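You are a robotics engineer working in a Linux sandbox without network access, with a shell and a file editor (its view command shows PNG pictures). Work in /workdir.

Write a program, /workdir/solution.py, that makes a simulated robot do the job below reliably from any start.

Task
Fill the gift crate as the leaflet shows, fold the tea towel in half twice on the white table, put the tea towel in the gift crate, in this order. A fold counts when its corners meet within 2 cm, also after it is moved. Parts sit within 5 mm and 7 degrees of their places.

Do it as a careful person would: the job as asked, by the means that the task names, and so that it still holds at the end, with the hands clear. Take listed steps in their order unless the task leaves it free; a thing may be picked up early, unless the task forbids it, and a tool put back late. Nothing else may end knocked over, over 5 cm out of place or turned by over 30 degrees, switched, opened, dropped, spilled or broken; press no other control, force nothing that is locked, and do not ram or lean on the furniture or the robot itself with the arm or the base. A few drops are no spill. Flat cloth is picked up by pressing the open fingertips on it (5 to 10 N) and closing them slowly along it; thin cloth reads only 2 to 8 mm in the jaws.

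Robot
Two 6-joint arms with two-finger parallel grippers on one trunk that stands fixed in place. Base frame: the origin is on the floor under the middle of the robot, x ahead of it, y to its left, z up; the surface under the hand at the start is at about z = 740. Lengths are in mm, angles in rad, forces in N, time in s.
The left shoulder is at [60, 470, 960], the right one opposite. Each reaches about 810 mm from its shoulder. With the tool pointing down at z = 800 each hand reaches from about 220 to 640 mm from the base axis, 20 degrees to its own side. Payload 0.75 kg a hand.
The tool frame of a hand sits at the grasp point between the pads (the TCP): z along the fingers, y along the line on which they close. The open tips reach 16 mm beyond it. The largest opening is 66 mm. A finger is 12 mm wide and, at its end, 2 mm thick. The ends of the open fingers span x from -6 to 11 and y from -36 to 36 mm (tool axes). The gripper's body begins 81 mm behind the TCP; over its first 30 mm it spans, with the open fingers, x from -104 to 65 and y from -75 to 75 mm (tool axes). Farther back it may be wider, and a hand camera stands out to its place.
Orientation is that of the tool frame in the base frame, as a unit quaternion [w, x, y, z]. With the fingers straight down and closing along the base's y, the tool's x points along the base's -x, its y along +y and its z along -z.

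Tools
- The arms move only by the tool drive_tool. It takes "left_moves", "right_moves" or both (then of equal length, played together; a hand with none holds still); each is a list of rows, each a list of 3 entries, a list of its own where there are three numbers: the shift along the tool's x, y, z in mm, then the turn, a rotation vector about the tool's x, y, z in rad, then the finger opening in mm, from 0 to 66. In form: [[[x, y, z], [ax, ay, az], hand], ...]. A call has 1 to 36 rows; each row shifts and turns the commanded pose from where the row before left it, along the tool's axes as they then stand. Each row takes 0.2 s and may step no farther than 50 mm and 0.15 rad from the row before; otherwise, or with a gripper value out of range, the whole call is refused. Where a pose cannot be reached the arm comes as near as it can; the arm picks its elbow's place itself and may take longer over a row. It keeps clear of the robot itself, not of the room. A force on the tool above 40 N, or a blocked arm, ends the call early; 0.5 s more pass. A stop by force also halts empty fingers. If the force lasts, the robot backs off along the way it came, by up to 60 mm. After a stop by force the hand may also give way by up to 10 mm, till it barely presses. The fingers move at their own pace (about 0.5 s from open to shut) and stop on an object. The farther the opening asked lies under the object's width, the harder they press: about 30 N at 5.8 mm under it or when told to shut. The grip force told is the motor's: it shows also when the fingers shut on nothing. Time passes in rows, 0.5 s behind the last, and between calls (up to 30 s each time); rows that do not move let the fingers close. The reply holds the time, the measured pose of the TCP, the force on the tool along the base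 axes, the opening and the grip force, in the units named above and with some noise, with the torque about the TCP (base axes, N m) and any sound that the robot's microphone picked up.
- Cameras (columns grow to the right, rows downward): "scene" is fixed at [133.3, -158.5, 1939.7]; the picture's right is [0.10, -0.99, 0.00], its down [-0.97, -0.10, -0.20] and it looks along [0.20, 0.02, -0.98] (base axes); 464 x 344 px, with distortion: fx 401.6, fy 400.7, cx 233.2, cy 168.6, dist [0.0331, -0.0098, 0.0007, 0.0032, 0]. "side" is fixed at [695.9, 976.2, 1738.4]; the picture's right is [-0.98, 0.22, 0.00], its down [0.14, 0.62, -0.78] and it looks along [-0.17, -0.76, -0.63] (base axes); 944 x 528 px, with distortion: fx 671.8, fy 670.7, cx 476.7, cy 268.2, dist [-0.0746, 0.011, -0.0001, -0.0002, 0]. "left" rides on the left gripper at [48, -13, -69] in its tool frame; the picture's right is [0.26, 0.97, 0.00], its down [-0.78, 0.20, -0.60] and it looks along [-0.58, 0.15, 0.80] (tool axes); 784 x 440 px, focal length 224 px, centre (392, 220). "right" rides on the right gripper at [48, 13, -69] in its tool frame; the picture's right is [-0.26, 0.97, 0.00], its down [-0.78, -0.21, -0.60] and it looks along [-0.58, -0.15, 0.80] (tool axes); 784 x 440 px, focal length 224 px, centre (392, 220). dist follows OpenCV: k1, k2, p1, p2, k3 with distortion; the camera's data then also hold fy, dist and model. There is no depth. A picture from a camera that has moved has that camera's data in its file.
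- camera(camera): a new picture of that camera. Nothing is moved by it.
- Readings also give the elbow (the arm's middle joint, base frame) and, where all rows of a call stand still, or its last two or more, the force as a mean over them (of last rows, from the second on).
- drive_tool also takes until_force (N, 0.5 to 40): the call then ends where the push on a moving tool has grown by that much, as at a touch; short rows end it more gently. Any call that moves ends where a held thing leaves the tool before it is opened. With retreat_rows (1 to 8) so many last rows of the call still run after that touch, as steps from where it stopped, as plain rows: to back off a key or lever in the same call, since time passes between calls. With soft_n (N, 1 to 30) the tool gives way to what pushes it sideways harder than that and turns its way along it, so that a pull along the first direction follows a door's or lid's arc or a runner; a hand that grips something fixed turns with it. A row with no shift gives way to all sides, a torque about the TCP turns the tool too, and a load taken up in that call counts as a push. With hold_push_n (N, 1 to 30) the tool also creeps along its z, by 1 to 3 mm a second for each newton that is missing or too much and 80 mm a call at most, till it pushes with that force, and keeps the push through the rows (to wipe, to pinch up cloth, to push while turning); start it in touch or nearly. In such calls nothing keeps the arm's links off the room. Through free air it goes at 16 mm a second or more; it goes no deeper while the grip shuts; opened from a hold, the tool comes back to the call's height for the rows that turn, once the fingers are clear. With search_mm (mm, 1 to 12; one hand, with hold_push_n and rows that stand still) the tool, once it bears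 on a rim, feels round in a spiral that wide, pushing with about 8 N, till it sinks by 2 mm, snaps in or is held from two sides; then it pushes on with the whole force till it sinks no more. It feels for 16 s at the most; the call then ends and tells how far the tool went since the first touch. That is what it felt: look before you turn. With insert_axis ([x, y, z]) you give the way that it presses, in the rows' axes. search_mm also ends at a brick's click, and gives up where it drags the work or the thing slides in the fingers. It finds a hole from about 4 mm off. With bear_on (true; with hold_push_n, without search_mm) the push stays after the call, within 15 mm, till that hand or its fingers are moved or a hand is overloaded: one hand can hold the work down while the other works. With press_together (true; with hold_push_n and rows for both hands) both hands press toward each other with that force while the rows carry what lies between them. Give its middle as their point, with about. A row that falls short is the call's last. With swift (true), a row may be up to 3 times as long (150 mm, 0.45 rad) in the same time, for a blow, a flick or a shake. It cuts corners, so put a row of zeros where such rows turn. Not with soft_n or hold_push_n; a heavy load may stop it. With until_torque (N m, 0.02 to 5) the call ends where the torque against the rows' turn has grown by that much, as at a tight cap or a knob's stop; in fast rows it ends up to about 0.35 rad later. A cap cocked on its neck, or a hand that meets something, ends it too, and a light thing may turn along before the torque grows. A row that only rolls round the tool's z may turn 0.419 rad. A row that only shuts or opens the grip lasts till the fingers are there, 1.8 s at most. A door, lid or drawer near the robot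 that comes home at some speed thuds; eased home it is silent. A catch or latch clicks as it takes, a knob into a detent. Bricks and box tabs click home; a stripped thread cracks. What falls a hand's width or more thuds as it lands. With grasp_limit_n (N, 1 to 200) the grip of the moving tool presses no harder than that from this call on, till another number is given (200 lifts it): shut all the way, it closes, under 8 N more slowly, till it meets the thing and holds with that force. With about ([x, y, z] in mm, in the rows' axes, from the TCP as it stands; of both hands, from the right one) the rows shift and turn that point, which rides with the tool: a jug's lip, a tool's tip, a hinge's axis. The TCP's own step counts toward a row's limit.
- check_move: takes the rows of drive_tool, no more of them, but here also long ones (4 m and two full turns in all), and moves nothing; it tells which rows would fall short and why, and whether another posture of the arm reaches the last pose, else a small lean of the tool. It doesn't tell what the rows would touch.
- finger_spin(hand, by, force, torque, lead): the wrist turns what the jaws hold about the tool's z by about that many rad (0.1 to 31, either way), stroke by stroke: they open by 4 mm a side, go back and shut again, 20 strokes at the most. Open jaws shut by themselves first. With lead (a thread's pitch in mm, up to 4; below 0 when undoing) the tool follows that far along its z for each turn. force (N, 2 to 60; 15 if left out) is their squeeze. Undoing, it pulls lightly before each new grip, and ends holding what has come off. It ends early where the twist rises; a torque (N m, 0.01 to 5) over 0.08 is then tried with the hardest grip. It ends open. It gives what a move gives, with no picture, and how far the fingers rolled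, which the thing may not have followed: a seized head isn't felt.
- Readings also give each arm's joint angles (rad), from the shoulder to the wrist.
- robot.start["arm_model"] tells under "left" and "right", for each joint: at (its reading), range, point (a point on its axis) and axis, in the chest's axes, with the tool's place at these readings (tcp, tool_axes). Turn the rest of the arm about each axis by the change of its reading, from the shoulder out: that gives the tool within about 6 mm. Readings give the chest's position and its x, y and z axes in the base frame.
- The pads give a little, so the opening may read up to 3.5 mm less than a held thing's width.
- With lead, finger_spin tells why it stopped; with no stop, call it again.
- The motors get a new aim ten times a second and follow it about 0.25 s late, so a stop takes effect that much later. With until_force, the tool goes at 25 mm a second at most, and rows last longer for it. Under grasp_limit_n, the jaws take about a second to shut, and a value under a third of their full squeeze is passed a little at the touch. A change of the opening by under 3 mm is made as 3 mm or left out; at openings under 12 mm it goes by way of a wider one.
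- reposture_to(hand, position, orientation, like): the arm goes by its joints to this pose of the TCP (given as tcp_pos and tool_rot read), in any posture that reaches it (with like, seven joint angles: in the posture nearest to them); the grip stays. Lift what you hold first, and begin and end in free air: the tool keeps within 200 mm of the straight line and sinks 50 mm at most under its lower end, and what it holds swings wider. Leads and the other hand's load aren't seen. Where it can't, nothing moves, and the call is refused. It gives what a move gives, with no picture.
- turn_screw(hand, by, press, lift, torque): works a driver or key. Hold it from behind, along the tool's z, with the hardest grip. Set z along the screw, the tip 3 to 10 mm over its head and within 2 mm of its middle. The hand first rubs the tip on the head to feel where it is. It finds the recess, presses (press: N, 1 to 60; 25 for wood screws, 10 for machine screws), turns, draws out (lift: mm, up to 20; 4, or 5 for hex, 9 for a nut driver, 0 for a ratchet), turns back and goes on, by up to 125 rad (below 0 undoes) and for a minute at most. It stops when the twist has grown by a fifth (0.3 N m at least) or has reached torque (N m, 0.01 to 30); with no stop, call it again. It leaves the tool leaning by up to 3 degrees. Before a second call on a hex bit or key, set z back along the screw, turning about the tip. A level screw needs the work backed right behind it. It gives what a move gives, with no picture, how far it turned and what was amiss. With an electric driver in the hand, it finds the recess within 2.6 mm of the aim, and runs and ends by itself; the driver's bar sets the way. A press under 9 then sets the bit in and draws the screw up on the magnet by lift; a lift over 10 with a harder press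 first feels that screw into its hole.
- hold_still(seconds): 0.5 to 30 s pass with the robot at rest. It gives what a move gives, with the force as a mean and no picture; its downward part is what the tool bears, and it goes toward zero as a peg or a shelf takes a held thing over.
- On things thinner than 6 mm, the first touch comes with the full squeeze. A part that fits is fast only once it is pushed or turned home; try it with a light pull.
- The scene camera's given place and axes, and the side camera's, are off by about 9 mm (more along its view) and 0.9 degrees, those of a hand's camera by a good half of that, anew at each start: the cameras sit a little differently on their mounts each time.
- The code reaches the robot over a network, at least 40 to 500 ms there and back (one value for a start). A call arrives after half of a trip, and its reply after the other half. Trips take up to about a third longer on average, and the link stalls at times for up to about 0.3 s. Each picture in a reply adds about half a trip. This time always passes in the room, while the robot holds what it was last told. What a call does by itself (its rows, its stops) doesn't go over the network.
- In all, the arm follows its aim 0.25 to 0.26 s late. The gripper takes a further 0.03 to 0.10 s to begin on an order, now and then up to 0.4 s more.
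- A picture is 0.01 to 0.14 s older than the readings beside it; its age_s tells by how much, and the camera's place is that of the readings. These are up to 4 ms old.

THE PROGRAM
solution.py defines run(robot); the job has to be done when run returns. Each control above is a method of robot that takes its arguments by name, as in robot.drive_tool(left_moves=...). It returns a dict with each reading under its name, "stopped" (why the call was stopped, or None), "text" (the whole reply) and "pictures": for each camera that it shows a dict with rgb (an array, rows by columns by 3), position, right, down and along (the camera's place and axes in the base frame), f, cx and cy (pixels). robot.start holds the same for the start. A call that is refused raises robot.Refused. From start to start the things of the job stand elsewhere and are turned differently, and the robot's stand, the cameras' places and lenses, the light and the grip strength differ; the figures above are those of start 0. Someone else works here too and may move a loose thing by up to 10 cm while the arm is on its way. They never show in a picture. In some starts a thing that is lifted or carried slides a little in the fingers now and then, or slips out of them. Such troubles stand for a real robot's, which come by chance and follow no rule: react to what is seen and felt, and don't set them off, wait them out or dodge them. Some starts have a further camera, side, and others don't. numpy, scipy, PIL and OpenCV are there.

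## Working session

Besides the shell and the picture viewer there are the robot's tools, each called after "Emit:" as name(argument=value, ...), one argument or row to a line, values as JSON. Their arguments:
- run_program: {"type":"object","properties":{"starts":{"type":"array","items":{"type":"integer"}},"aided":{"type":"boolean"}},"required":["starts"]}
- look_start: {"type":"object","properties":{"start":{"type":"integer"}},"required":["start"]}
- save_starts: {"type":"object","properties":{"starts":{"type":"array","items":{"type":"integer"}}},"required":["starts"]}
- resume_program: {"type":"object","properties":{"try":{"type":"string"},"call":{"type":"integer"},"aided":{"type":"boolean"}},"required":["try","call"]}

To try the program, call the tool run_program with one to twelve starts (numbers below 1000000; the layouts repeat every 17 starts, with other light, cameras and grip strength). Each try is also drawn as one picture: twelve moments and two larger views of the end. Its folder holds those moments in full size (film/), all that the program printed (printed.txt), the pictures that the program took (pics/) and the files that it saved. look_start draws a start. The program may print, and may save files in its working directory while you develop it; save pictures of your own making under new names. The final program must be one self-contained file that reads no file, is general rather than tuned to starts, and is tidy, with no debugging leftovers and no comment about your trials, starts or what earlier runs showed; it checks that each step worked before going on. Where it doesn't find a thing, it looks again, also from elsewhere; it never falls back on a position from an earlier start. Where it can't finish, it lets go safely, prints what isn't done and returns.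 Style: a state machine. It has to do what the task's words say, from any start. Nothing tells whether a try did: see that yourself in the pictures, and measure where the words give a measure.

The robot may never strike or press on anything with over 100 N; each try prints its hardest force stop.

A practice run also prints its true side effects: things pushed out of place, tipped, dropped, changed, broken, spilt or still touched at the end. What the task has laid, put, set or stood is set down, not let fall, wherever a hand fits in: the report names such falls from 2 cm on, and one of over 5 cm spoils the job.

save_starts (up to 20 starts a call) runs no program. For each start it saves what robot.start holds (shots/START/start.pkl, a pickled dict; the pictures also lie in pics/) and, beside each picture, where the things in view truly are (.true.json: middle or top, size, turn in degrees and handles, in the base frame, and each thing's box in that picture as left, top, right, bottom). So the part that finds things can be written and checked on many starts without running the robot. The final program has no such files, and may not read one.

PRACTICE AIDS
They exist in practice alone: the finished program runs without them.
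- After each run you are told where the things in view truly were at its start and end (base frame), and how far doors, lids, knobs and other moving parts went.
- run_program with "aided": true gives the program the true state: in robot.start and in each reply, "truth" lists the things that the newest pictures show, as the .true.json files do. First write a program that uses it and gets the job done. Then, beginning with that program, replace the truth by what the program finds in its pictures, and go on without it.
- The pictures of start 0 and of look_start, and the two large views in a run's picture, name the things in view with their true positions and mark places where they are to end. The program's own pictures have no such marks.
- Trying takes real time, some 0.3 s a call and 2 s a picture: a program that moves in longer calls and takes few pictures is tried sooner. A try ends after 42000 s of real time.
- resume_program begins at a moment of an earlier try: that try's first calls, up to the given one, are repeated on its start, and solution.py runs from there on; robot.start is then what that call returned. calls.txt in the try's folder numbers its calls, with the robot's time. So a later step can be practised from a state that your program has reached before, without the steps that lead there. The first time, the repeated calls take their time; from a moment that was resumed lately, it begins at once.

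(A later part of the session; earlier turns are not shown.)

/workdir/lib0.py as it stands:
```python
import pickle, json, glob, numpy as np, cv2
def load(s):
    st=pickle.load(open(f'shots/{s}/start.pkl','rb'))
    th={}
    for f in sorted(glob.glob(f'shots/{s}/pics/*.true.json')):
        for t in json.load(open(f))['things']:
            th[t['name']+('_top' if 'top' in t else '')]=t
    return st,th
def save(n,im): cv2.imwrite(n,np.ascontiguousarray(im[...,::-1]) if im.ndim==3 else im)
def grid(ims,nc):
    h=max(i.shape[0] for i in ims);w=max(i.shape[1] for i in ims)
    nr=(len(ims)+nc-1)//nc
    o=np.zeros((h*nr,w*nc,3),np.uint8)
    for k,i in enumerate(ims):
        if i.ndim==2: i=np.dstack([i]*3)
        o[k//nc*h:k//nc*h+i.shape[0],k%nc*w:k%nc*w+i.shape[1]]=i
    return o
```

Emit:
run_program(
  starts=[5,7,11,12,15,16],
  aided=true,
)

```text
start 5: the program ran to its end; ended at 109 s after 111 calls; force stops 0; side effects: none; picture: runs/003_start5/film.png
truly, at the start (base frame, mm): gift crate middle [410.0, -189.0, 760.0], turned -174.0 degrees; crate divider middle [413.0, 340.0, 767.0], turned 161.0 degrees; rhubarb sauce jar middle [644.0, -204.0, 768.0], turned -77.0 degrees; chia jam jar middle [721.0, -287.0, 768.0], turned 22.0 degrees; maple syrup jar middle [610.0, -401.0, 768.0], turned -83.0 degrees; chutney jar middle [584.0, 21.0, 768.0], turned -155.0 degrees; jam spoon middle [602.0, 280.0, 804.0], turned -116.0 degrees; syrup dipper middle [578.0, 229.0, 800.0], turned -116.0 degrees; tea towel middle [422.0, 99.0, 762.0], its own corners [[524.0, 104.0, 741.0], [450.0, 150.0, 741.0], [302.0, 38.0, 741.0], [391.0, 141.0, 779.0]], 17% lying open; white table top [530.0, 0.0, 740.0], turned 90.0 degrees;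 gift crate top [407.0, -159.0, 746.0], turned 6.0 degrees; slotted block middle [413.0, 340.0, 749.0], turned -109.0 degrees; spoon holder middle [590.0, 254.0, 760.0], turned -116.0 degrees; gift crate leaflet middle [739.0, 75.0, 873.0], turned -90.0 degrees
truly, at the end (base frame, mm): gift crate middle [410.0, -189.0, 760.0], turned -174.0 degrees; crate divider middle [413.0, 340.0, 767.0], turned 161.0 degrees; rhubarb sauce jar middle [644.0, -204.0, 768.0], turned -77.0 degrees; chia jam jar middle [721.0, -287.0, 768.0], turned 22.0 degrees; maple syrup jar middle [610.0, -401.0, 768.0], turned -83.0 degrees; chutney jar middle [584.0, 21.0, 768.0], turned -155.0 degrees; jam spoon middle [603.0, 279.0, 804.0], turned -118.0 degrees; syrup dipper middle [576.0, 230.0, 801.0], turned -115.0 degrees; tea towel middle [422.0, 99.0, 762.0], its own corners [[524.0, 104.0, 741.0], [450.0, 150.0, 741.0], [302.0, 38.0, 741.0], [391.0, 141.0, 779.0]], 17% lying open; white table top [530.0, 0.0, 740.0], turned 90.0 degrees; gift crate top [407.0, -159.0, 746.0], turned 6.0 degrees; slotted block middle [413.0, 340.0, 749.0], turned -109.0 degrees; spoon holder middle [590.0, 255.0, 760.0], turned -115.0 degrees
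truly, parts that move: light switch rocker turns from -7 (shut) to 7 (open) degrees: 7 at the start, 7 to 7 on the way, 7 at the end
 -0.22] [-2.9 -2.3 -1.1]
 corr 33 32.3 right [ 0.65  0.11 -0.33] [-0.35  0.23  0.46] [-3.3 -1.7 -0.2]
 corr 34 33.2 right [ 1.25  0.41 -0.03] [-0.23  0.23  0.35] [ 0.4 -0.6  0. ]
 corr 35 34.1 right [2.15 1.01 0.27] [-0.08 -0.08 -0.45] [ 1.8  2.9 -0.4]
swing 37 36.5 right [ 2.58 -0.2   1.45] [ 0.22 -0.13 -0.56] [2.2 2.4 0.9]
swing 39 38.8 right [-0.63 -2.37  0.8 ] [-0.32 -0.29  0.44] [-3.7 -3.3 -0.8]
swing 41 40.6 right [ 1.25  0.91 -0.98] [-0.3   0.26  0.56] [ 3.3  3.2 -0.2]
 dither 43 42.9 right [-1.35 -1.89 -2.18] [-0.45  0.42 -0.29] [ 0.8 -1.  -0.5]
swing 45 45.0 right [2.61 1.25 1.03] [ 0.32 -0.13 -0.71] [2.8 2.6 0. ]
 corr 46 46.0 right [0.11 0.05 0.23] [-0.4  -0.29  0.83] [2.8 3.2 1.2]
 corr 47 46.9 right [-0.99 -0.15  0.03] [-0.14 -0.07  0.26] [0.8 1.7 0.8]
 corr 48 47.8 right [-0.09 -0.85 -0.37] [ 0.2   0.2  -0.19] [2.  2.7 1.8]
swing 50 49.2 right [2.6  0.22 1.2 ] [-0.39 -0.59  0.69] [ 2.5 -1.  -1.3]
swing 52 50.8 right [-2.63 -0.08 -1.01] [ 0.61 -0.11 -0.37] [-1.4 -1.3 -1.2]
66.0 56
44.0 58
20.0 60
0.0 62
leaflet 65
swing 68 69.9 left [-3.82 -0.09  2.04] [ 0.15 -0.08 -0.2 ] [-3.2  5.8 -1.9]
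 dither 70 72.1 left [0.48 0.81 0.84] [ 0.33 -0.19  0.17] [-0.7  2.   0.1]
swing 72 73.7 left [0.24 1.58 0.66] [0.66 0.36 0.49] [-3.2  6.5  0. ]
 corr 73 74.6 left [ 1.94 -1.82  1.56] [-0.37 -0.48 -0.2 ] [ 1.8 -2.9  1.1]
 corr 74 75.5 left [ 0.34 -0.22 -2.14] [-0.03 -0.11 -0.23] [0.  0.7 0.8]
 corr 75 76.3 left [ 0.14  0.28 -2.44] [ 0.18  0.06 -0.16] [ 0.6 -1.9 -0.5]
swing 77 78.0 left [ 1.03 -2.23 -6.57] [ 1.01 -0.49 -0.43] [ 1.4 -5.5  0. ]
swing 79 79.6 left [-0.24  1.95 -0.72] [ 0.24 -0.25 -0.14] [-2.9  6.9 -1.2]
swing 81 81.2 left [  0.61  -2.42 -10.4 ] [0.66 0.65 0.13] [ 3.8 -6.1 -0.7]
 dither 83 83.4 left [  0.21   2.28 -10.8 ] [1.2  0.41 0.2 ] [-0.1 -0.4 -2.4]
swing 85 85.2 left [ 2.09 -0.22  6.51] [-0.18  0.05  0.56] [ 0.3 -1.1  1.3]
 corr 86 86.3 left [ 0.19  0.08 -0.19] [-0.03 -0.32 -0.09] [ 0.3 -0.3  2.6]
 corr 87 87.2 left [-0.91 -0.72 -0.99] [-0.17 -0.26 -0.53] [ 0.9 -0.6  1. ]
 corr 88 88.1 left [-2.51  1.28 -3.09] [ 0.48  0.46 -0.38] [-2.9  5.2  0.6]
swing 90 89.7 left [-1.21  2.97 -6.56] [0.51 0.91 0.29] [-1.2  2.2 -2.3]
swing 92 91.8 left [ 3.69  0.54 -6.61] [ 0.71 -0.19 -0.15] [ 3.4 -5.  -0.4]
66.0 96
44.0 98
20.0 100
0.0 102
leaflet 105
every row is in reach
left hand would fall short: row 1 (row 1: the arm is stretched; short by 617.0 mm and 0.0 rad; no clear posture reaches the last pose from here)
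ended 13:28:34 real 204 cpu 3 sim 108.3

start 7: the program ran to its end; ended at 99 s after 113 calls; force stops 0; side effects: none; picture: runs/003_start7/film.png
truly, at the start (base frame, mm): gift crate middle [444.0, -220.0, 760.0], turned -6.0 degrees; crate divider middle [461.0, 216.0, 767.0], turned -171.0 degrees; rhubarb sauce jar middle [719.0, -279.0, 768.0], turned 163.0 degrees; chia jam jar middle [432.0, -439.0, 768.0], turned 117.0 degrees; maple syrup jar middle [667.0, -420.0, 768.0], turned 120.0 degrees; chutney jar middle [631.0, -338.0, 768.0], turned -93.0 degrees; jam spoon middle [619.0, 352.0, 804.0], turned -76.0 degrees; syrup dipper middle [633.0, 298.0, 800.0], turned -76.0 degrees; tea towel middle [434.0, 32.0, 760.0], its own corners [[557.0, 34.0, 741.0], [475.0, 75.0, 741.0], [309.0, -28.0, 741.0], [418.0, 63.0, 786.0]], 19% lying open; white table top [580.0, -50.0, 740.0], turned 90.0 degrees; gift crate top [440.0, -250.0, 746.0], turned 174.0 degrees; slotted block middle [461.0, 216.0, 749.0], turned -81.0 degrees; gift crate leaflet middle [709.0, -4.0, 873.0], turned -90.0 degrees
truly, at the end (base frame, mm): gift crate middle [444.0, -220.0, 760.0], turned -6.0 degrees; crate divider middle [461.0, 216.0, 767.0], turned -171.0 degrees; rhubarb sauce jar middle [719.0, -279.0, 768.0], turned 163.0 degrees; chia jam jar middle [432.0, -439.0, 768.0], turned 117.0 degrees; maple syrup jar middle [667.0, -420.0, 768.0], turned 120.0 degrees; chutney jar middle [631.0, -338.0, 768.0], turned -93.0 degrees; jam spoon middle [619.0, 352.0, 804.0], turned -76.0 degrees; syrup dipper middle [633.0, 298.0, 800.0], turned -76.0 degrees; tea towel middle [434.0, 32.0, 760.0], its own corners [[557.0, 34.0, 741.0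], [475.0, 75.0, 741.0], [309.0, -28.0, 741.0], [418.0, 63.0, 786.0]], 19% lying open; white table top [580.0, -50.0, 740.0], turned 90.0 degrees; gift crate top [440.0, -250.0, 746.0], turned 174.0 degrees; slotted block middle [461.0, 216.0, 749.0], turned -81.0 degrees; spoon holder middle [626.0, 325.0, 760.0], turned -76.0 degrees
0.2]
 corr 33 27.7 right [ 0.25  0.21 -1.13] [ 0.07  0.19 -0.45] [-2.7 -0.9 -0.5]
 corr 34 28.4 right [ 2.25 -0.69 -0.83] [ 0.14 -0.29  0.12] [ 0.1 -0.3  0.2]
 corr 35 29.2 right [ 2.25 -0.59 -0.83] [ 0.14 -0.29  0.12] [ 3.3  2.  -0.4]
swing 37 31.2 right [0.08 2.4  0.95] [ 0.35  0.25 -0.15] [1.5 2.  0. ]
swing 39 33.0 right [-1.73 -2.27 -3.1 ] [-0.11 -0.39  0.29] [-2.4 -2.2 -1.9]
swing 41 34.5 right [ 0.25  1.31 -2.18] [-0.04  0.37  0.83] [ 3.2  1.7 -0.3]
 dither 43 36.5 right [ 0.95  1.61 -1.98] [0.24 0.32 0.07] [ 2.3  1.2 -1.1]
swing 45 38.5 right [1.71 3.65 1.73] [ 0.69 -0.2  -0.55] [ 3.1  2.3 -0.2]
 corr 46 39.3 right [-0.59  1.15 -0.67] [-0.11  0.15  0.38] [2.5 2.2 0. ]
 corr 47 40.2 right [-0.39 -1.55 -0.47] [-0.53 -0.13  0.57] [ 2.5  2.3 -0.5]
 corr 48 41.0 right [-1.49 -1.25 -1.17] [-0.04  0.15 -0.08] [ 1.3  1.3 -1.2]
swing 50 42.2 right [-4.43  2.62  0.29] [ 0.27 -0.08 -0.18] [-3.5 -0.2  0.1]
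swing 52 43.3 right [-2.8   1.22 -1.45] [ 0.46  0.01 -0.45] [-3.4 -1.8 -0.5]
66.0 56
43.9 58
20.0 60
0.0 62
leaflet 65
leaflet 67
swing 70 63.3 left [-6.97  3.97  1.13] [ 0.65 -0.15 -0.46] [-2.2  3.5 -1.1]
 dither 72 65.5 left [-0.87  0.77  0.93] [ 0.16 -0.08 -0.02] [-2.8  4.5 -0.9]
swing 74 67.3 left [-2.5   0.2   4.24] [ 0.   -0.22 -0.17] [-2.3  2.5  0.6]
 corr 75 68.1 left [-0.1   0.5  -0.96] [ 0.12  0.07 -0.08] [-2.3  2.5 -0.4]
 corr 76 68.9 left [ 0.    0.3  -1.56] [0.09 0.09 0.  ] [-2.9  4.6  0.6]
 corr 77 69.7 left [ 0.2   0.1  -0.36] [ 0.01  0.17 -0.03] [-3.4  4.2 -0.8]
swing 79 71.2 left [1.01 2.18 2.7 ] [-0.18 -0.21  0.25] [-4.1  7.6 -1.4]
swing 81 72.8 left [3.39 0.68 8.21] [-0.37  0.05  0.67] [ 0.7 -0.1  2. ]
swing 83 74.2 left [2.99 1.37 2.94] [0.17 0.21 0.41] [-4.3  8.1 -0.6]
 dither 85 76.2 left [-0.21  2.47 -4.16] [ 0.67  0.39 -0.  ] [-3.4  5.  -1.5]
swing 87 77.9 left [ 1.49 -0.56 -8.41] [ 1.1  -0.17 -0.02] [ 3.8 -6.8  0.3]
 corr 88 78.7 left [-2.31 -0.56 -0.31] [0.11 0.27 0.13] [ 3.8 -6.5  0.3]
 corr 89 79.5 left [-1.01 -0.16 -0.41] [-0.34  0.37 -0.06] [ 4.4 -7.9  0.4]
 corr 90 80.3 left [-0.61  1.44 -0.21] [ 0.19  0.3  -0.24] [-0.3  1.3 -2.7]
swing 92 82.0 left [-1.71  2.54 -0.77] [ 0.45 -0.14 -0.48] [-4.1  5.4 -0.3]
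swing 94 84.0 left [  0.79   0.95 -10.82] [0.82 0.9  0.44] [ 4.6 -6.2 -1.3]
66.0 98
43.9 100
20.0 102
0.0 104
leaflet 107
every row is in reach
left hand would fall short: row 1 (row 1: the arm is stretched; short by 617.0 mm and 0.0 rad; no clear posture reaches the last pose from here)
ended 13:28:18 real 190 cpu 3 sim 98.5

start 11: the program ran to its end; ended at 139 s after 109 calls; force stops 0; side effects: none; picture: runs/003_start11/film.png
truly, at the start (base frame, mm): gift crate middle [416.0, -197.0, 760.0], turned 88.0 degrees; crate divider middle [433.0, 356.0, 767.0], turned 173.0 degrees; rhubarb sauce jar middle [614.0, -245.0, 768.0], turned -117.0 degrees; chia jam jar middle [710.0, -309.0, 768.0], turned 8.0 degrees; maple syrup jar middle [606.0, -352.0, 768.0], turned -138.0 degrees; chutney jar middle [626.0, 107.0, 768.0], turned -39.0 degrees; jam spoon middle [628.0, 311.0, 804.0], turned -89.0 degrees; syrup dipper middle [629.0, 255.0, 800.0], turned -89.0 degrees; tea towel middle [423.0, 128.0, 759.0], its own corners [[544.0, 137.0, 741.0], [464.0, 177.0, 741.0], [285.0, 76.0, 743.0], [392.0, 123.0, 767.0]], 19% lying open; white table top [580.0, 0.0, 740.0], turned 90.0 degrees; gift crate top [446.0, -198.0, 746.0], turned -92.0 degrees; slotted block middle [433.0, 356.0, 749.0], turned -97.0 degrees
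truly, at the end (base frame, mm): gift crate middle [416.0, -197.0, 760.0], turned 88.0 degrees; crate divider middle [433.0, 356.0, 767.0], turned 173.0 degrees; rhubarb sauce jar middle [614.0, -245.0, 768.0], turned -117.0 degrees; chia jam jar middle [710.0, -309.0, 768.0], turned 8.0 degrees; maple syrup jar middle [606.0, -352.0, 768.0], turned -138.0 degrees; chutney jar middle [626.0, 107.0, 768.0], turned -39.0 degrees; jam spoon middle [628.0, 311.0, 804.0], turned -89.0 degrees; syrup dipper middle [627.0, 256.0, 801.0], turned -88.0 degrees; tea towel middle [423.0, 128.0, 759.0], its own corners [[544.0, 137.0, 741.0], [464.0, 177.0, 741.0], [285.0, 76.0, 743.0], [392.0, 123.0, 767.0]], 19% lying open; white table top [580.0, 0.0, 740.0], turned 90.0 degrees; gift crate top [446.0, -198.0, 746.0], turned -92.0 degrees; slotted block middle [433.0, 356.0, 749.0], turned -97.0 degrees; spoon holder middle [628.0, 283.0, 760.0], turned -89.0 degrees
truly, parts that move: door lever turns from 0 (shut) to 40 (open) degrees: -0 at the start, -0 to -0 on the way, -0 at the end; light switch rocker turns from -7 (shut) to 7 (open) degrees: 7 at the start, 7 to 7 on the way, 7 at the end
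3 41.2 right [-0.98  0.92  0.74] [ 0.3   0.24 -0.31] [-2.7 -2.2 -1. ]
 corr 34 42.4 right [-0.58  1.02  0.64] [0.18 0.17 0.09] [-2.7 -1.7 -2.1]
 corr 35 43.6 right [ 0.62 -0.18  0.34] [0.18 0.17 0.09] [-1.7 -1.9 -0.5]
swing 37 45.9 right [-0.55 -0.79  1.07] [ 0.06 -0.07  0.39] [-1.7 -0.8  1.2]
swing 39 48.8 right [1.88 1.7  2.25] [ 0.21 -0.03 -0.19] [1.6 1.7 1. ]
swing 41 51.5 right [ 0.17 -3.17 -0.8 ] [-0.18 -0.36  0.58] [-2.4 -2.1 -0.6]
 dither 43 54.4 right [-1.23 -0.77 -1.9 ] [-0.51  0.53 -0.1 ] [-0.7 -1.2 -1.8]
swing 45 56.9 right [-0.45  1.81 -0.08] [-0.4   0.12  0.64] [2.9 1.  0. ]
 corr 46 58.1 right [ 0.05 -0.49 -0.88] [ 0.22 -0.07 -0.52] [3.3 1.9 0.3]
 corr 47 59.3 right [-2.05 -1.29 -1.38] [ 0.    0.72 -0.29] [-2.  -0.7 -2.3]
 corr 48 60.5 right [-0.75 -1.99 -1.08] [-0.3  -0.03  0.09] [ 1.2  0.7 -1.6]
swing 50 63.5 right [1.21 1.95 3.03] [ 0.55  0.06 -0.51] [ 3.   1.4 -1. ]
swing 52 65.5 right [-1.2   2.22  5.7 ] [-0.56 -0.57  0.75] [ 2.6 -0.9  0.2]
66.0 56
44.0 58
20.0 60
0.0 62
swing 66 84.3 left [ -1.32   5.31 -11.56] [ 1.83  0.16 -0.66] [-3.7  6.4 -1.9]
 dither 68 87.5 left [  1.08   2.41 -13.96] [ 1.97 -0.16 -0.05] [-0.3 -1.1 -0.4]
swing 70 89.8 left [ -0.26   8.78 -16.04] [1.69 0.22 0.3 ] [-3.5  7.4  0.5]
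 corr 71 90.9 left [ 1.74 -1.52  1.56] [ 0.08 -0.56 -0.16] [-3.5  8.4  0.3]
 corr 72 92.1 left [ 0.24 -0.72 -3.64] [ 0.11 -0.18 -0.05] [ 2.3 -5.2  0.1]
 corr 73 93.3 left [-1.46  0.18 -5.44] [0.43 0.47 0.02] [ 1.7 -1.4 -0.9]
swing 75 95.8 left [  0.53   7.07 -16.17] [ 2.63 -0.15 -0.54] [ 3.  -5.9 -0.2]
swing 77 98.2 left [ -0.84   8.15 -13.42] [ 1.57 -0.43 -0.09] [-4.8  7.1 -0.8]
swing 79 100.3 left [  2.01   3.58 -25.2 ] [ 2.13  0.3  -0.01] [ 4.2 -6.6 -1.2]
 dither 81 103.2 left [  0.31   7.08 -22.  ] [ 2.64  0.39 -0.12] [ 1.  -1.3 -0.9]
swing 83 105.6 left [ 3.79  5.98 -5.89] [ 0.89 -0.13  0.64] [-0.1 -0.5  1. ]
 corr 84 106.8 left [-1.71  2.08 -5.19] [ 1.16 -0.2  -0.57] [-3.8  6.4 -0.2]
 corr 85 107.9 left [-1.91 -0.52 -4.09] [ 0.29  0.02 -0.19] [-1.2  3.   0. ]
 corr 86 109.2 left [-2.61 -1.72 -1.89] [ 0.12  0.31 -0.34] [-1.9  3.7 -0.9]
swing 88 111.4 left [ 1.29  4.97 -8.56] [1.39 0.21 0.31] [-3.5  5.7  0.4]
swing 90 114.3 left [  3.19   3.04 -21.51] [ 2.59  0.05 -0.29] [ 3.6 -5.8  0.9]
66.0 94
44.0 96
20.0 98
0.0 100
leaflet 103
every row is in reach
left hand would fall short: row 1 (row 1: the arm is stretched; short by 618.0 mm and 0.0 rad; no clear posture reaches the last pose from here)
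ended 13:29:08 real 239 cpu 3 sim 136.4

start 12: the program ran to its end; ended at 130 s after 111 calls; force stops 0; side effects: none; picture: runs/003_start12/film.png
truly, at the start (base frame, mm): gift crate middle [420.0, -261.0, 760.0], turned 86.0 degrees; crate divider middle [370.0, 301.0, 767.0], turned 155.0 degrees; rhubarb sauce jar middle [669.0, -303.0, 768.0], turned -103.0 degrees; chia jam jar middle [493.0, -14.0, 768.0], turned 96.0 degrees; maple syrup jar middle [608.0, -375.0, 768.0], turned -175.0 degrees; chutney jar middle [667.0, -202.0, 768.0], turned -43.0 degrees; jam spoon middle [547.0, 313.0, 804.0], turned -110.0 degrees; syrup dipper middle [528.0, 260.0, 800.0], turned -110.0 degrees; tea towel middle [434.0, 88.0, 760.0], its own corners [[555.0, 75.0, 741.0], [473.0, 128.0, 741.0], [287.0, 64.0, 741.0], [419.0, 140.0, 773.0]], 19% lying open; white table top [530.0, 0.0, 740.0], turned 90.0 degrees; gift crate top [450.0, -263.0, 746.0], turned -94.0 degrees; slotted block middle [370.0, 301.0, 749.0], turned -115.0 degrees; spoon holder middle [538.0, 286.0, 760.0], turned -110.0 degrees; gift crate leaflet middle [707.0, 86.0, 873.0], turned -92.0 degrees
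truly, at the end (base frame, mm): gift crate middle [420.0, -261.0, 760.0], turned 86.0 degrees; crate divider middle [370.0, 301.0, 767.0], turned 155.0 degrees; rhubarb sauce jar middle [669.0, -303.0, 768.0], turned -103.0 degrees; chia jam jar middle [493.0, -14.0, 768.0], turned 96.0 degrees; maple syrup jar middle [608.0, -375.0, 768.0], turned -175.0 degrees; chutney jar middle [667.0, -202.0, 768.0], turned -43.0 degrees; jam spoon middle [547.0, 313.0, 804.0], turned -110.0 degrees; syrup dipper middle [528.0, 260.0, 800.0], turned -110.0 degrees; tea towel middle [434.0, 88.0, 760.0], its own corners [[555.0, 75.0, 741.0], [473.0, 128.0, 741.0], [287.0, 64.0, 741.0], [419.0, 140.0, 773.0]], 19% lying open; white table top [530.0, 0.0, 740.0], turned 90.0 degrees; gift crate top [450.0, -263.0, 746.0], turned -94.0 degrees; slotted block middle [370.0, 301.0, 749.0], turned -115.0 degrees; spoon holder middle [538.0, 286.0, 760.0], turned -110.0 degrees
.1]
 corr 33 38.2 right [-0.15  1.67 -0.96] [ 0.16 -0.1   0.01] [ 4.7  1.  -1.1]
 corr 34 39.3 right [-0.15 -0.53  0.04] [ 0.24 -0.35  0.  ] [ 5.   1.  -1.2]
 corr 35 40.3 right [-3.25 -1.63 -0.16] [0.02 0.55 0.12] [-0.6 -0.5 -2.1]
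swing 37 42.3 right [ 2.62  0.46 -0.29] [-0.38  0.35  0.12] [2.7 2.5 0. ]
swing 39 44.2 right [2.39 1.5  0.42] [ 0.08 -0.23  0.07] [2.7 1.1 0.5]
swing 41 45.9 right [ 1.21 -1.29  0.57] [-0.26  0.13 -0.29] [3.8 2.6 0. ]
 dither 43 48.5 right [-1.69 -1.19 -0.83] [-0.23  0.01  0.24] [-0.6  0.5 -0.6]
swing 45 50.5 right [-1.51 -1.13 -0.38] [-0.18 -0.54  0.73] [-3.5 -1.6 -0.2]
 corr 46 51.6 right [-0.41  0.77  0.62] [-0.08  0.29 -0.17] [-3.6 -1.5 -0.8]
 corr 47 52.7 right [-0.01  0.27  0.42] [ 0.04  0.42 -0.62] [-2.1 -0.9  0. ]
 corr 48 53.9 right [1.29 0.07 0.62] [ 0.05 -0.04 -0.17] [ 1.1 -0.1  0.5]
swing 50 55.9 right [-2.61 -1.57 -0.34] [-0.07  0.03 -0.38] [-4.2 -1.3 -0.1]
swing 52 57.6 right [ 3.88  1.28 -0.42] [-0.36  0.36  0.48] [2.6 1.8 0.9]
66.0 56
44.0 58
20.1 60
0.0 62
leaflet 65
swing 68 80.7 left [-0.27  0.47 -0.37] [ 0.4  -0.24  0.04] [-0.8  1.4  0.8]
 dither 70 83.2 left [ 1.93  0.77 -4.67] [ 0.75 -0.27  0.18] [-1.5  2.7 -1.8]
swing 72 85.6 left [ 0.7  -1.3   4.44] [-0.05 -0.3  -0.13] [-1.2  0.1  1.3]
 corr 73 86.6 left [ 0.5  -0.5   0.84] [ 0.02 -0.18  0.  ] [-0.1  0.4  1.6]
 corr 74 87.7 left [-0.3   0.6  -2.46] [ 0.27 -0.08  0.07] [ 1.4 -1.4  1.1]
 corr 75 88.8 left [-1.4   0.4  -3.66] [ 0.05  0.31 -0.06] [-0.7  0.8  0.8]
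swing 77 90.6 left [-1.31 -1.02  0.91] [ 0.15 -0.06  0.14] [-4.7  7.7  0.2]
swing 79 92.6 left [ 1.59 -1.26 -8.81] [ 0.89 -0.2   0.09] [ 3.4 -6.8 -0.2]
swing 81 95.1 left [-1.01  1.54  0.03] [ 0.61 -0.25 -0.23] [-2.2  3.7  0.8]
 dither 83 97.7 left [ 1.39  1.34 -3.07] [ 0.4  -0.14  0.1 ] [ 0.5  0.4 -0.1]
swing 85 100.3 left [  1.29   0.95 -13.42] [1.18 0.6  0.42] [ 3.3 -7.6 -0.8]
 corr 86 101.4 left [1.29 0.65 0.78] [ 0.28 -0.4  -0.13] [ 3.1 -6.6 -0.7]
 corr 87 102.4 left [0.79 0.45 0.78] [ 0.11 -0.1  -0.23] [ 2.4 -4.4 -1.2]
 corr 88 103.4 left [-0.41 -0.25  0.78] [-0.02  0.02 -0.02] [ 2.2 -3.8 -0.8]
swing 90 105.8 left [ 0.8  -0.21 -7.43] [ 1.09  0.19 -0.55] [ 2.7 -3.8 -1.1]
swing 92 108.5 left [ -0.35   1.52 -11.98] [1.25 0.31 0.18] [ 0.6 -3.2 -2.5]
66.0 96
44.0 98
20.1 100
0.0 102
leaflet 105
every row is in reach
left hand would fall short: row 1 (row 1: the arm is stretched; short by 616.0 mm and 0.0 rad; no clear posture reaches the last pose from here)
ended 13:29:01 real 231 cpu 3 sim 128.6

start 15: the program ran to its end; ended at 97 s after 111 calls; force stops 0; side effects: none; picture: runs/003_start15/film.png
truly, at the start (base frame, mm): gift crate middle [460.0, -175.0, 760.0], turned 10.0 degrees; crate divider middle [419.0, 278.0, 767.0], turned -168.0 degrees; rhubarb sauce jar middle [474.0, -396.0, 768.0], turned 84.0 degrees; chia jam jar middle [582.0, 73.0, 768.0], turned 22.0 degrees; maple syrup jar middle [675.0, -240.0, 768.0], turned 95.0 degrees; chutney jar middle [740.0, -330.0, 768.0], turned 178.0 degrees; jam spoon middle [625.0, 390.0, 804.0], turned -74.0 degrees; syrup dipper middle [640.0, 336.0, 800.0], turned -74.0 degrees; tea towel middle [382.0, 111.0, 760.0], its own corners [[491.0, 130.0, 741.0], [413.0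, 170.0, 741.0], [249.0, 55.0, 743.0], [339.0, 148.0, 767.0]], 20% lying open; white table top [530.0, 0.0, 740.0], turned 90.0 degrees; gift crate top [465.0, -204.0, 746.0], turned -170.0 degrees; slotted block middle [419.0, 278.0, 749.0], turned -78.0 degrees; gift crate leaflet middle [739.0, 69.0, 873.0], turned -92.0 degrees; spoon holder middle [632.0, 363.0, 760.0], turned -74.0 degrees
truly, at the end (base frame, mm): gift crate middle [460.0, -175.0, 760.0], turned 10.0 degrees; crate divider middle [419.0, 278.0, 767.0], turned -168.0 degrees; rhubarb sauce jar middle [474.0, -396.0, 768.0], turned 84.0 degrees; chia jam jar middle [582.0, 73.0, 768.0], turned 22.0 degrees; maple syrup jar middle [675.0, -240.0, 768.0], turned 95.0 degrees; chutney jar middle [740.0, -330.0, 768.0], turned 178.0 degrees; jam spoon middle [625.0, 390.0, 804.0], turned -74.0 degrees; syrup dipper middle [640.0, 336.0, 800.0], turned -74.0 degrees; tea towel middle [382.0, 111.0, 760.0], its own corners [[491.0, 130.0, 741.0], [413.0, 170.0, 741.0], [249.0, 55.0, 743.0], [339.0, 148.0, 767.0]], 20% lying open; white table top [530.0, 0.0, 740.0], turned 90.0 degrees; gift crate top [465.0, -204.0, 746.0], turned -170.0 degrees; slotted block middle [419.0, 278.0, 749.0], turned -78.0 degrees; spoon holder middle [632.0, 363.0, 760.0], turned -74.0 degrees
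truly, parts that move: light switch rocker turns from -7 (shut) to 7 (open) degrees: 7 at the start, 7 to 7 on the way, 7 at the end
r 33 27.7 right [ 0.55 -0.39 -0.43] [-0.2  -0.13 -0.61] [-3.5 -2.8  0.4]
 corr 34 28.5 right [ 1.55  0.71 -0.43] [ 0.01 -0.37 -0.15] [ 0.  -0.3  1.3]
 corr 35 29.3 right [ 0.25  1.11 -0.33] [ 0.12 -0.03  0.1 ] [-2.1 -1.5 -0.4]
swing 37 31.2 right [0.48 2.5  0.35] [ 0.33  0.18 -0.83] [ 2.6  2.2 -0.8]
swing 39 33.0 right [ 1.87 -2.87 -1.6 ] [-0.16 -0.34  0.28] [-2.5 -2.4 -0.7]
swing 41 34.6 right [-0.65  1.01 -4.88] [-0.56  0.56  0.82] [ 3.9  3.1 -0.3]
 dither 43 36.6 right [-4.05 -0.39 -3.48] [-0.28  0.52  0.06] [ 0.5  0.4 -0.3]
swing 45 38.5 right [ 4.01  1.25 -2.17] [ 0.37  0.32 -0.49] [ 3.2  1.9 -0.4]
 corr 46 39.3 right [-0.09 -1.35 -0.87] [-0.24 -0.18 -0.09] [ 3.8  2.8 -0.1]
 corr 47 40.1 right [-1.09 -1.15  0.73] [-0.13 -0.27  0.23] [ 3.4  2.5 -0.6]
 corr 48 40.9 right [-1.99 -0.95  0.53] [-0.1  -0.    0.09] [-0.2 -1.2 -1.4]
swing 50 42.2 right [ 2.4   1.42 -2.3 ] [-0.28  0.19  0.4 ] [ 2.9 -0.4 -0.2]
swing 52 43.8 right [-1.73  1.22 -1.21] [ 0.26  0.22 -0.43] [-2.5 -0.7  0. ]
66.0 56
44.0 58
20.0 60
0.0 62
leaflet 65
swing 68 61.0 left [-5.86  0.78 -2.14] [ 0.66  0.36 -0.4 ] [-3.8  6.6  0.9]
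 dither 70 63.1 left [1.54 1.88 0.76] [ 0.5  -0.18  0.13] [-3.6  6.8 -0.6]
swing 72 64.6 left [ 1.03  1.57 -7.77] [ 1.22 -0.13 -0.48] [ 3.  -5.   0.3]
 corr 73 65.5 left [-0.67  0.67 -1.17] [0.17 0.46 0.38] [ 1.3 -4.9 -1.3]
 corr 74 66.3 left [ 0.43 -0.33  0.93] [-0.26 -0.08  0.37] [ 3.8 -4.8 -0.4]
 corr 75 67.1 left [ 0.23 -0.63  1.13] [-0.49 -0.28 -0.07] [ 1.2 -3.4 -1.3]
swing 77 68.5 left [-0.24  4.15  0.08] [ 0.4   0.14 -0.11] [-4.2  5.9 -2. ]
swing 79 70.6 left [ -0.26   1.25 -15.3 ] [1.21 0.59 0.54] [ 2.9 -7.8 -1.5]
swing 81 72.0 left [ 2.88  6.02 -2.9 ] [ 0.56 -0.21  0.76] [-2.7  4.4 -2.3]
 dither 83 74.0 left [-0.72  0.72  1.4 ] [ 0.33 -0.02 -0.06] [-4.8  5.4 -2.2]
swing 85 75.3 left [-0.1   0.7  -7.06] [ 1.25  0.04 -0.05] [ 4.8 -5.  -1.5]
 corr 86 76.1 left [-2.4  -1.1  -2.06] [-0.09  0.36 -0.08] [ 3.  -4.2 -0.2]
 corr 87 76.9 left [ 0.1   1.2  -1.46] [-0.28  0.22  0.04] [ 1.  -2.3 -1.7]
 corr 88 77.7 left [ 0.    1.3  -0.56] [-0.04  0.3   0.03] [-0.1 -0.1 -2.1]
swing 90 79.4 left [0.61 1.68 1.  ] [ 0.3  -0.21  0.31] [-4.6  4.8 -0.9]
swing 92 81.0 left [ 1.29 -1.52  5.41] [-0.14 -0.05  0.33] [-0.9  0.3  1.3]
66.0 96
44.0 98
20.0 100
0.0 102
leaflet 105
every row is in reach
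left hand would fall short: row 1 (row 1: the arm is stretched; short by 617.0 mm and 0.0 rad; no clear posture reaches the last pose from here)
ended 13:28:18 real 189 cpu 3 sim 96.0

start 16: the program ran to its end; ended at 100 s after 113 calls; force stops 0; side effects: none; picture: runs/003_start16/film.png
truly, at the start (base frame, mm): gift crate middle [399.0, -280.0, 760.0], turned -91.0 degrees; crate divider middle [413.0, 239.0, 767.0], turned 169.0 degrees; rhubarb sauce jar middle [678.0, -324.0, 768.0], turned -147.0 degrees; chia jam jar middle [488.0, -91.0, 768.0], turned -76.0 degrees; maple syrup jar middle [634.0, -453.0, 768.0], turned 78.0 degrees; chutney jar middle [558.0, 30.0, 768.0], turned -152.0 degrees; jam spoon middle [596.0, 303.0, 804.0], turned -107.0 degrees; syrup dipper middle [580.0, 249.0, 800.0], turned -107.0 degrees; tea towel middle [389.0, 57.0, 763.0], its own corners [[494.0, 74.0, 741.0], [394.0, 99.0, 741.0], [276.0, -8.0, 741.0], [339.0, 91.0, 774.0]], 17% lying open; white table top [530.0, -50.0, 740.0], turned 90.0 degrees; gift crate top [368.0, -280.0, 746.0], turned 89.0 degrees; slotted block middle [413.0, 239.0, 749.0], turned -101.0 degrees; gift crate leaflet middle [725.0, -51.0, 873.0], turned -88.0 degrees; spoon holder middle [588.0, 276.0, 760.0], turned -107.0 degrees
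truly, at the end (base frame, mm): gift crate middle [399.0, -280.0, 760.0], turned -91.0 degrees; crate divider middle [413.0, 239.0, 767.0], turned 169.0 degrees; rhubarb sauce jar middle [678.0, -324.0, 768.0], turned -147.0 degrees; chia jam jar middle [488.0, -91.0, 768.0], turned -76.0 degrees; maple syrup jar middle [634.0, -453.0, 768.0], turned 78.0 degrees; chutney jar middle [558.0, 30.0, 768.0], turned -152.0 degrees; jam spoon middle [596.0, 303.0, 804.0], turned -107.0 degrees; syrup dipper middle [580.0, 249.0, 800.0], turned -107.0 degrees; tea towel middle [389.0, 57.0, 763.0], its own corners [[494.0, 74.0, 741.0], [394.0, 99.0, 741.0], [276.0, -8.0, 741.0], [339.0, 91.0, 774.0]], 17% lying open; white table top [530.0, -50.0, 740.0], turned 90.0 degrees; gift crate top [368.0, -280.0, 746.0], turned 89.0 degrees; slotted block middle [413.0, 239.0, 749.0], turned -101.0 degrees; spoon holder middle [588.0, 276.0, 760.0], turned -107.0 degrees
3 1.2 2.1]
 corr 33 29.1 right [0.65 1.51 0.1 ] [ 0.43  0.01 -0.41] [0.  1.3 1.8]
 corr 34 29.9 right [-0.45  1.01 -0.9 ] [0.24 0.16 0.01] [0.  0.7 1.3]
 corr 35 30.8 right [-0.85 -0.19 -1.3 ] [-0.13  0.18  0.24] [1.3 0.8 0.1]
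swing 37 31.9 right [-2.61 -0.06  1.37] [ 0.41 -0.04 -0.43] [-2.9 -1.  -0.9]
swing 39 33.5 right [-1.92  1.88 -4.32] [-0.23  0.86 -0.24] [ 0.5  0.4 -2.3]
swing 41 34.7 right [-0.81 -1.22  1.53] [-0.14 -0.22  0.27] [-3.7 -2.  -1.1]
 dither 43 36.8 right [-1.31 -0.12 -0.37] [-0.16  0.36  0.03] [ 0.8 -0.7 -0.9]
swing 45 37.9 right [0.27 1.69 0.33] [-0.44  0.45 -0.14] [2.1 3.7 0.1]
 corr 46 38.8 right [ 0.67 -0.41 -0.77] [-0.13 -0.31 -0.22] [ 2.   3.5 -0.1]
 corr 47 39.6 right [ 0.37 -0.21 -0.57] [ 0.05 -0.43  0.16] [2.8 3.1 0.2]
 corr 48 40.4 right [-1.03 -0.31 -0.87] [-0.03 -0.03  0.18] [ 1.2  0.9 -1.7]
swing 50 41.6 right [1.68 2.47 0.65] [ 0.28  0.12 -0.85] [ 1.9  2.9 -1.5]
swing 52 42.8 right [-2.32 -1.7   0.56] [ 0.18 -0.61  0.22] [-1.7 -2.6 -0.5]
66.0 56
43.9 58
19.9 60
0.0 62
leaflet 65
leaflet 67
swing 70 64.0 left [-4.6   3.5   2.84] [ 0.5   0.01 -0.25] [-3.1  4.6 -1.1]
 dither 72 66.0 left [-0.6   0.7   0.24] [ 0.3  -0.28 -0.09] [-1.6  3.1 -0.5]
swing 74 67.4 left [-2.21  0.64 -7.41] [ 0.76  0.02 -0.1 ] [-1.2  1.1 -2.2]
 corr 75 68.2 left [ 0.39 -0.16 -0.41] [ 0.22  0.08 -0.08] [-1.4  1.2 -1.4]
 corr 76 69.0 left [ 1.39 -0.76  0.39] [0.01 0.03 0.36] [ 0.9 -4.6  0.3]
 corr 77 69.8 left [ 0.29 -1.36 -0.41] [-0.13  0.13 -0.25] [ 3.4 -7.5  0.8]
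swing 79 71.6 left [-0.71  3.34  1.83] [ 0.68 -0.24 -0.3 ] [-4.   5.5  0.2]
swing 81 73.7 left [  1.09   1.25 -11.72] [1.12 0.61 0.36] [ 3.1 -7.5 -0.6]
swing 83 75.5 left [ -0.     1.09 -11.93] [ 1.1  -0.02 -0.3 ] [ 4.1 -5.4 -2.4]
 dither 85 77.5 left [-0.8   1.69 -9.63] [0.88 0.48 0.  ] [ 3.  -5.6 -2.1]
swing 87 78.8 left [-1.61 -0.55  2.24] [-0.45  0.28  0.44] [-2.3  5.9 -0.5]
 corr 88 79.6 left [-0.51  0.45  1.34] [ 0.21 -0.05 -0.2 ] [-2.3  3.9  0.4]
 corr 89 80.4 left [-0.41  0.45  1.34] [ 0.11 -0.03 -0.31] [-2.3  3.8  0.5]
 corr 90 81.2 left [ 0.59 -0.15 -0.26] [ 0.13 -0.26 -0.17] [-1.4  3.3  0.6]
swing 92 82.8 left [-2.96  0.4   0.58] [0.13 0.37 0.09] [-3.3  7.  -1.6]
swing 94 84.2 left [1.3  0.09 6.19] [ 0.06 -0.21  0.34] [0.2 1.3 1.1]
66.0 98
43.9 100
19.9 102
0.0 104
leaflet 107
every row is in reach
left hand would fall short: row 1 (row 1: the arm is stretched; short by 616.0 mm and 0.0 rad; no clear posture reaches the last pose from here)
ended 13:28:25 real 195 cpu 3 sim 99.2
```

```bash
cd /workdir
cat >> lib0.py <<'E'
def runlog(d):
    out=[]
    with open(f'runs/{d}/log.pkl','rb') as f:
        while True:
            try: out.append(pickle.load(f))
            except EOFError: break
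    return out
def views(d):
    "pictures with the last readings: list of (n, cam, pic, readings)"
    out=[];last=None
    for n,name,kw,r,t in runlog(d):
        if 'left_tcp_pos' in r: last=r
        for c,p in r['pictures'].items():
            out.append((n,c,dict(p,rgb=cv2.imread(f'runs/{d}/'+p['rgb'])[...,::-1].copy()),last))
    return out
def rd(f): return cv2.imread(f)[...,::-1].copy()
def up(im,k): return cv2.resize(np.ascontiguousarray(im),None,fx=k,fy=k,interpolation=cv2.INTER_CUBIC if k>1 else cv2.INTER_AREA)
np.set_printoptions(precision=2, suppress=True, linewidth=200)
E
python3 -c "
from lib0 import *
ims=[rd(f'runs/003_start{s}/im/{n}.png')[::-1,::-1] for s,n in [(16,'065_right'),(16,'067_right'),(16,'107_left'),(7,'067_right'),(12,'105_left'),(7,'065_right')]]
save('tmp/a.png',grid(ims,2))
"
```

```text
(no output)
```

View /workdir/tmp/a.png

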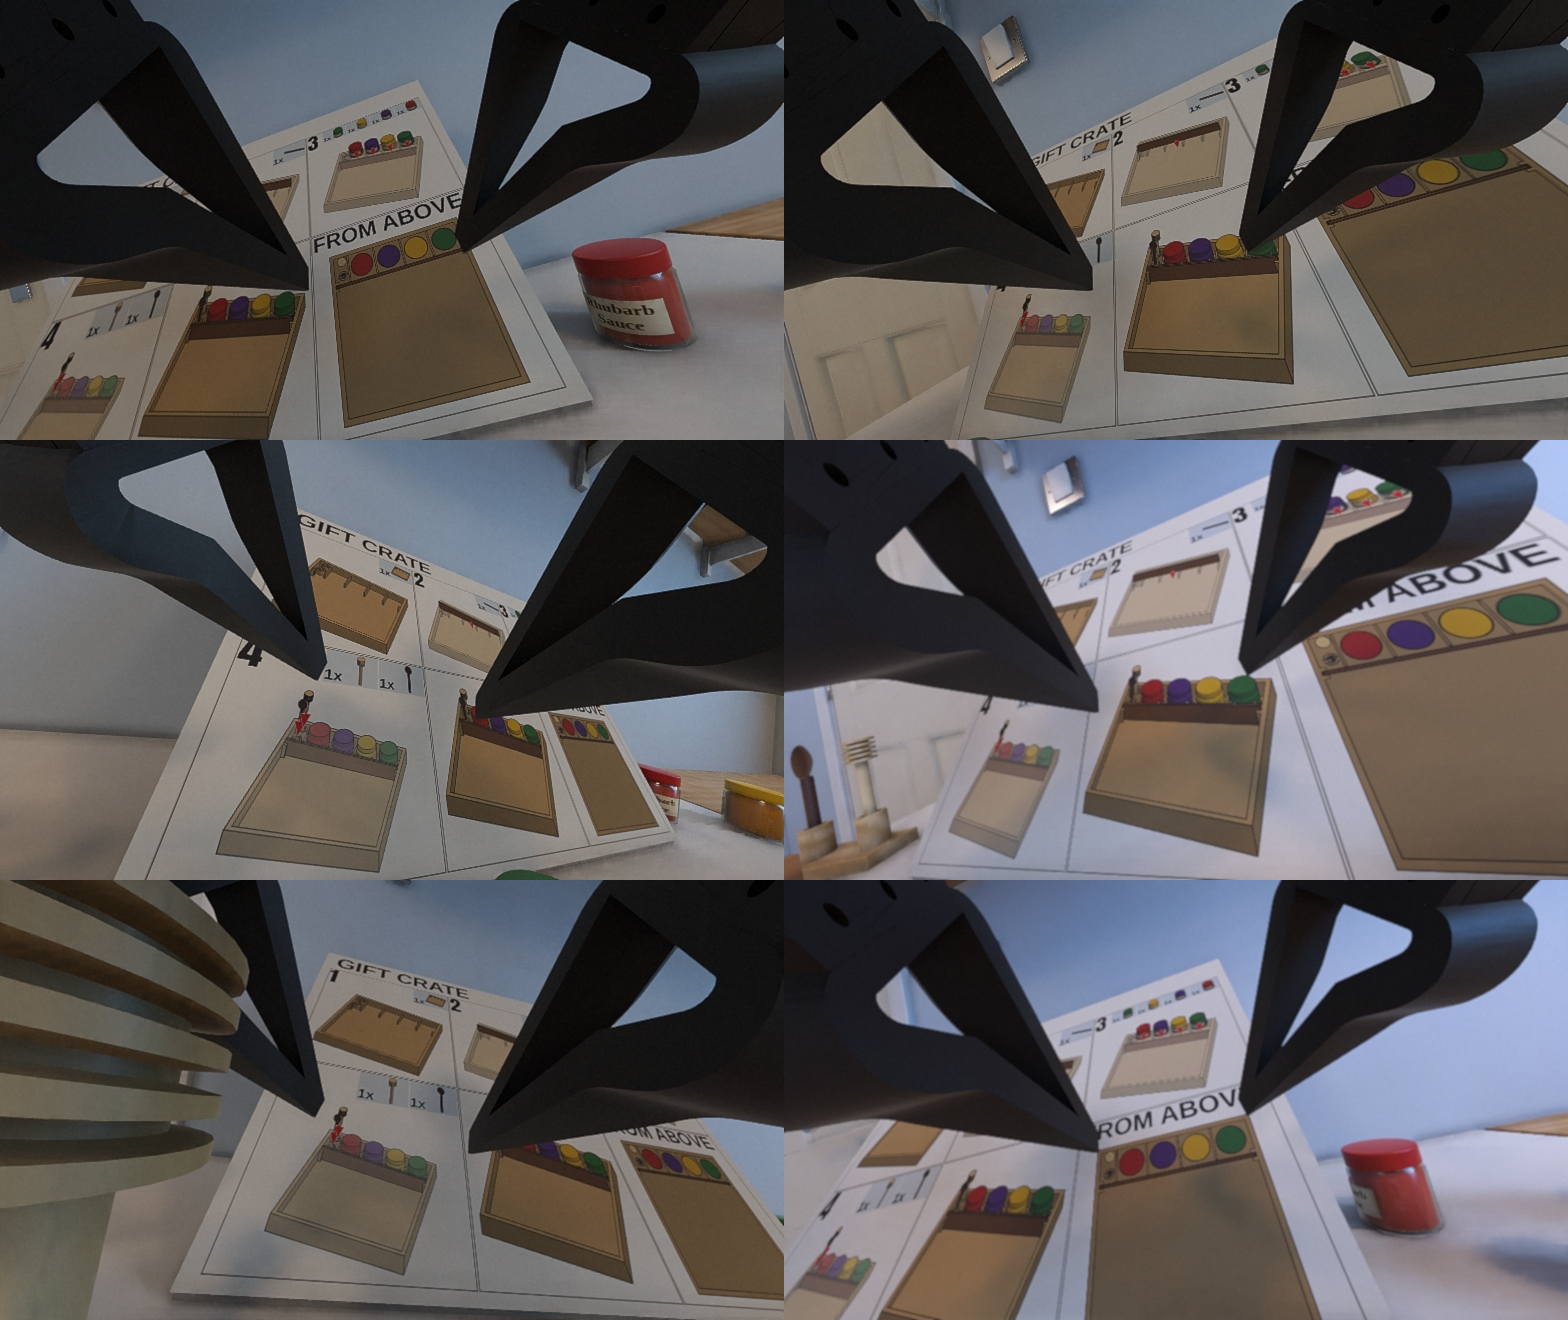

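```bash
cd /workdir && python3 -c "
from lib0 import *
def c(s,n,x,y,r,g=1.6): return up(np.clip(rd(f'runs/003_start{s}/im/{n}.png')[::-1,::-1][y-r:y+r,x-r:x+r]*g,0,255).astype(np.uint8),220/r)
ims=[c(16,'065_right',352,265,25),c(7,'067_right',555,210,35,1.3),c(16,'065_right',380,145,45),c(16,'067_right',385,250,30),c(16,'107_left',315,275,35,1.3),c(7,'067_right',365,245,35,1.2)]
save('tmp/a.png',grid(ims,3))
"
```

```text
(no output)
```

View /workdir/tmp/a.png

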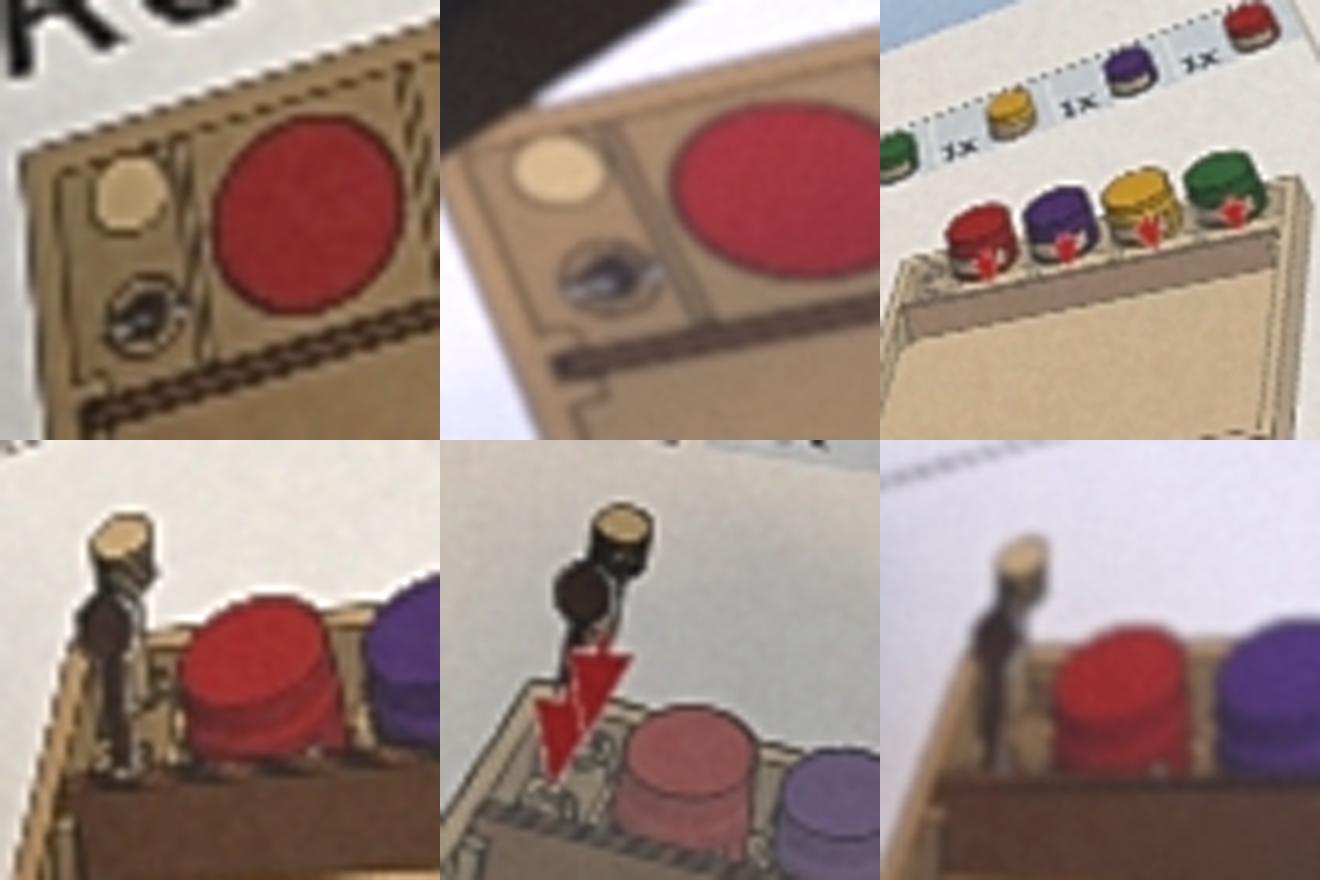

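```bash
cd /workdir
python3 -c "
from lib0 import *
def c(n,x,y,r,g=1.0):
    im=cv2.copyMakeBorder(rd(f'runs/002_start0/pics/{n}.png')[::-1,::-1],100,100,100,100,0)
    return up(np.clip(im[y-r+100:y+r+100,x-r+100:x+r+100]*g,0,255).astype(np.uint8),260/r)
ims=[c('016_right',605,365,75),c('018_right',215,305,45),c('021_right',60,345,60),c('023_right',370,160,60),c('026_right',345,160,65),c('021_right',480,250,70)]
save('tmp/a.png',grid(ims,3))
"
```

```text
(no output)
```

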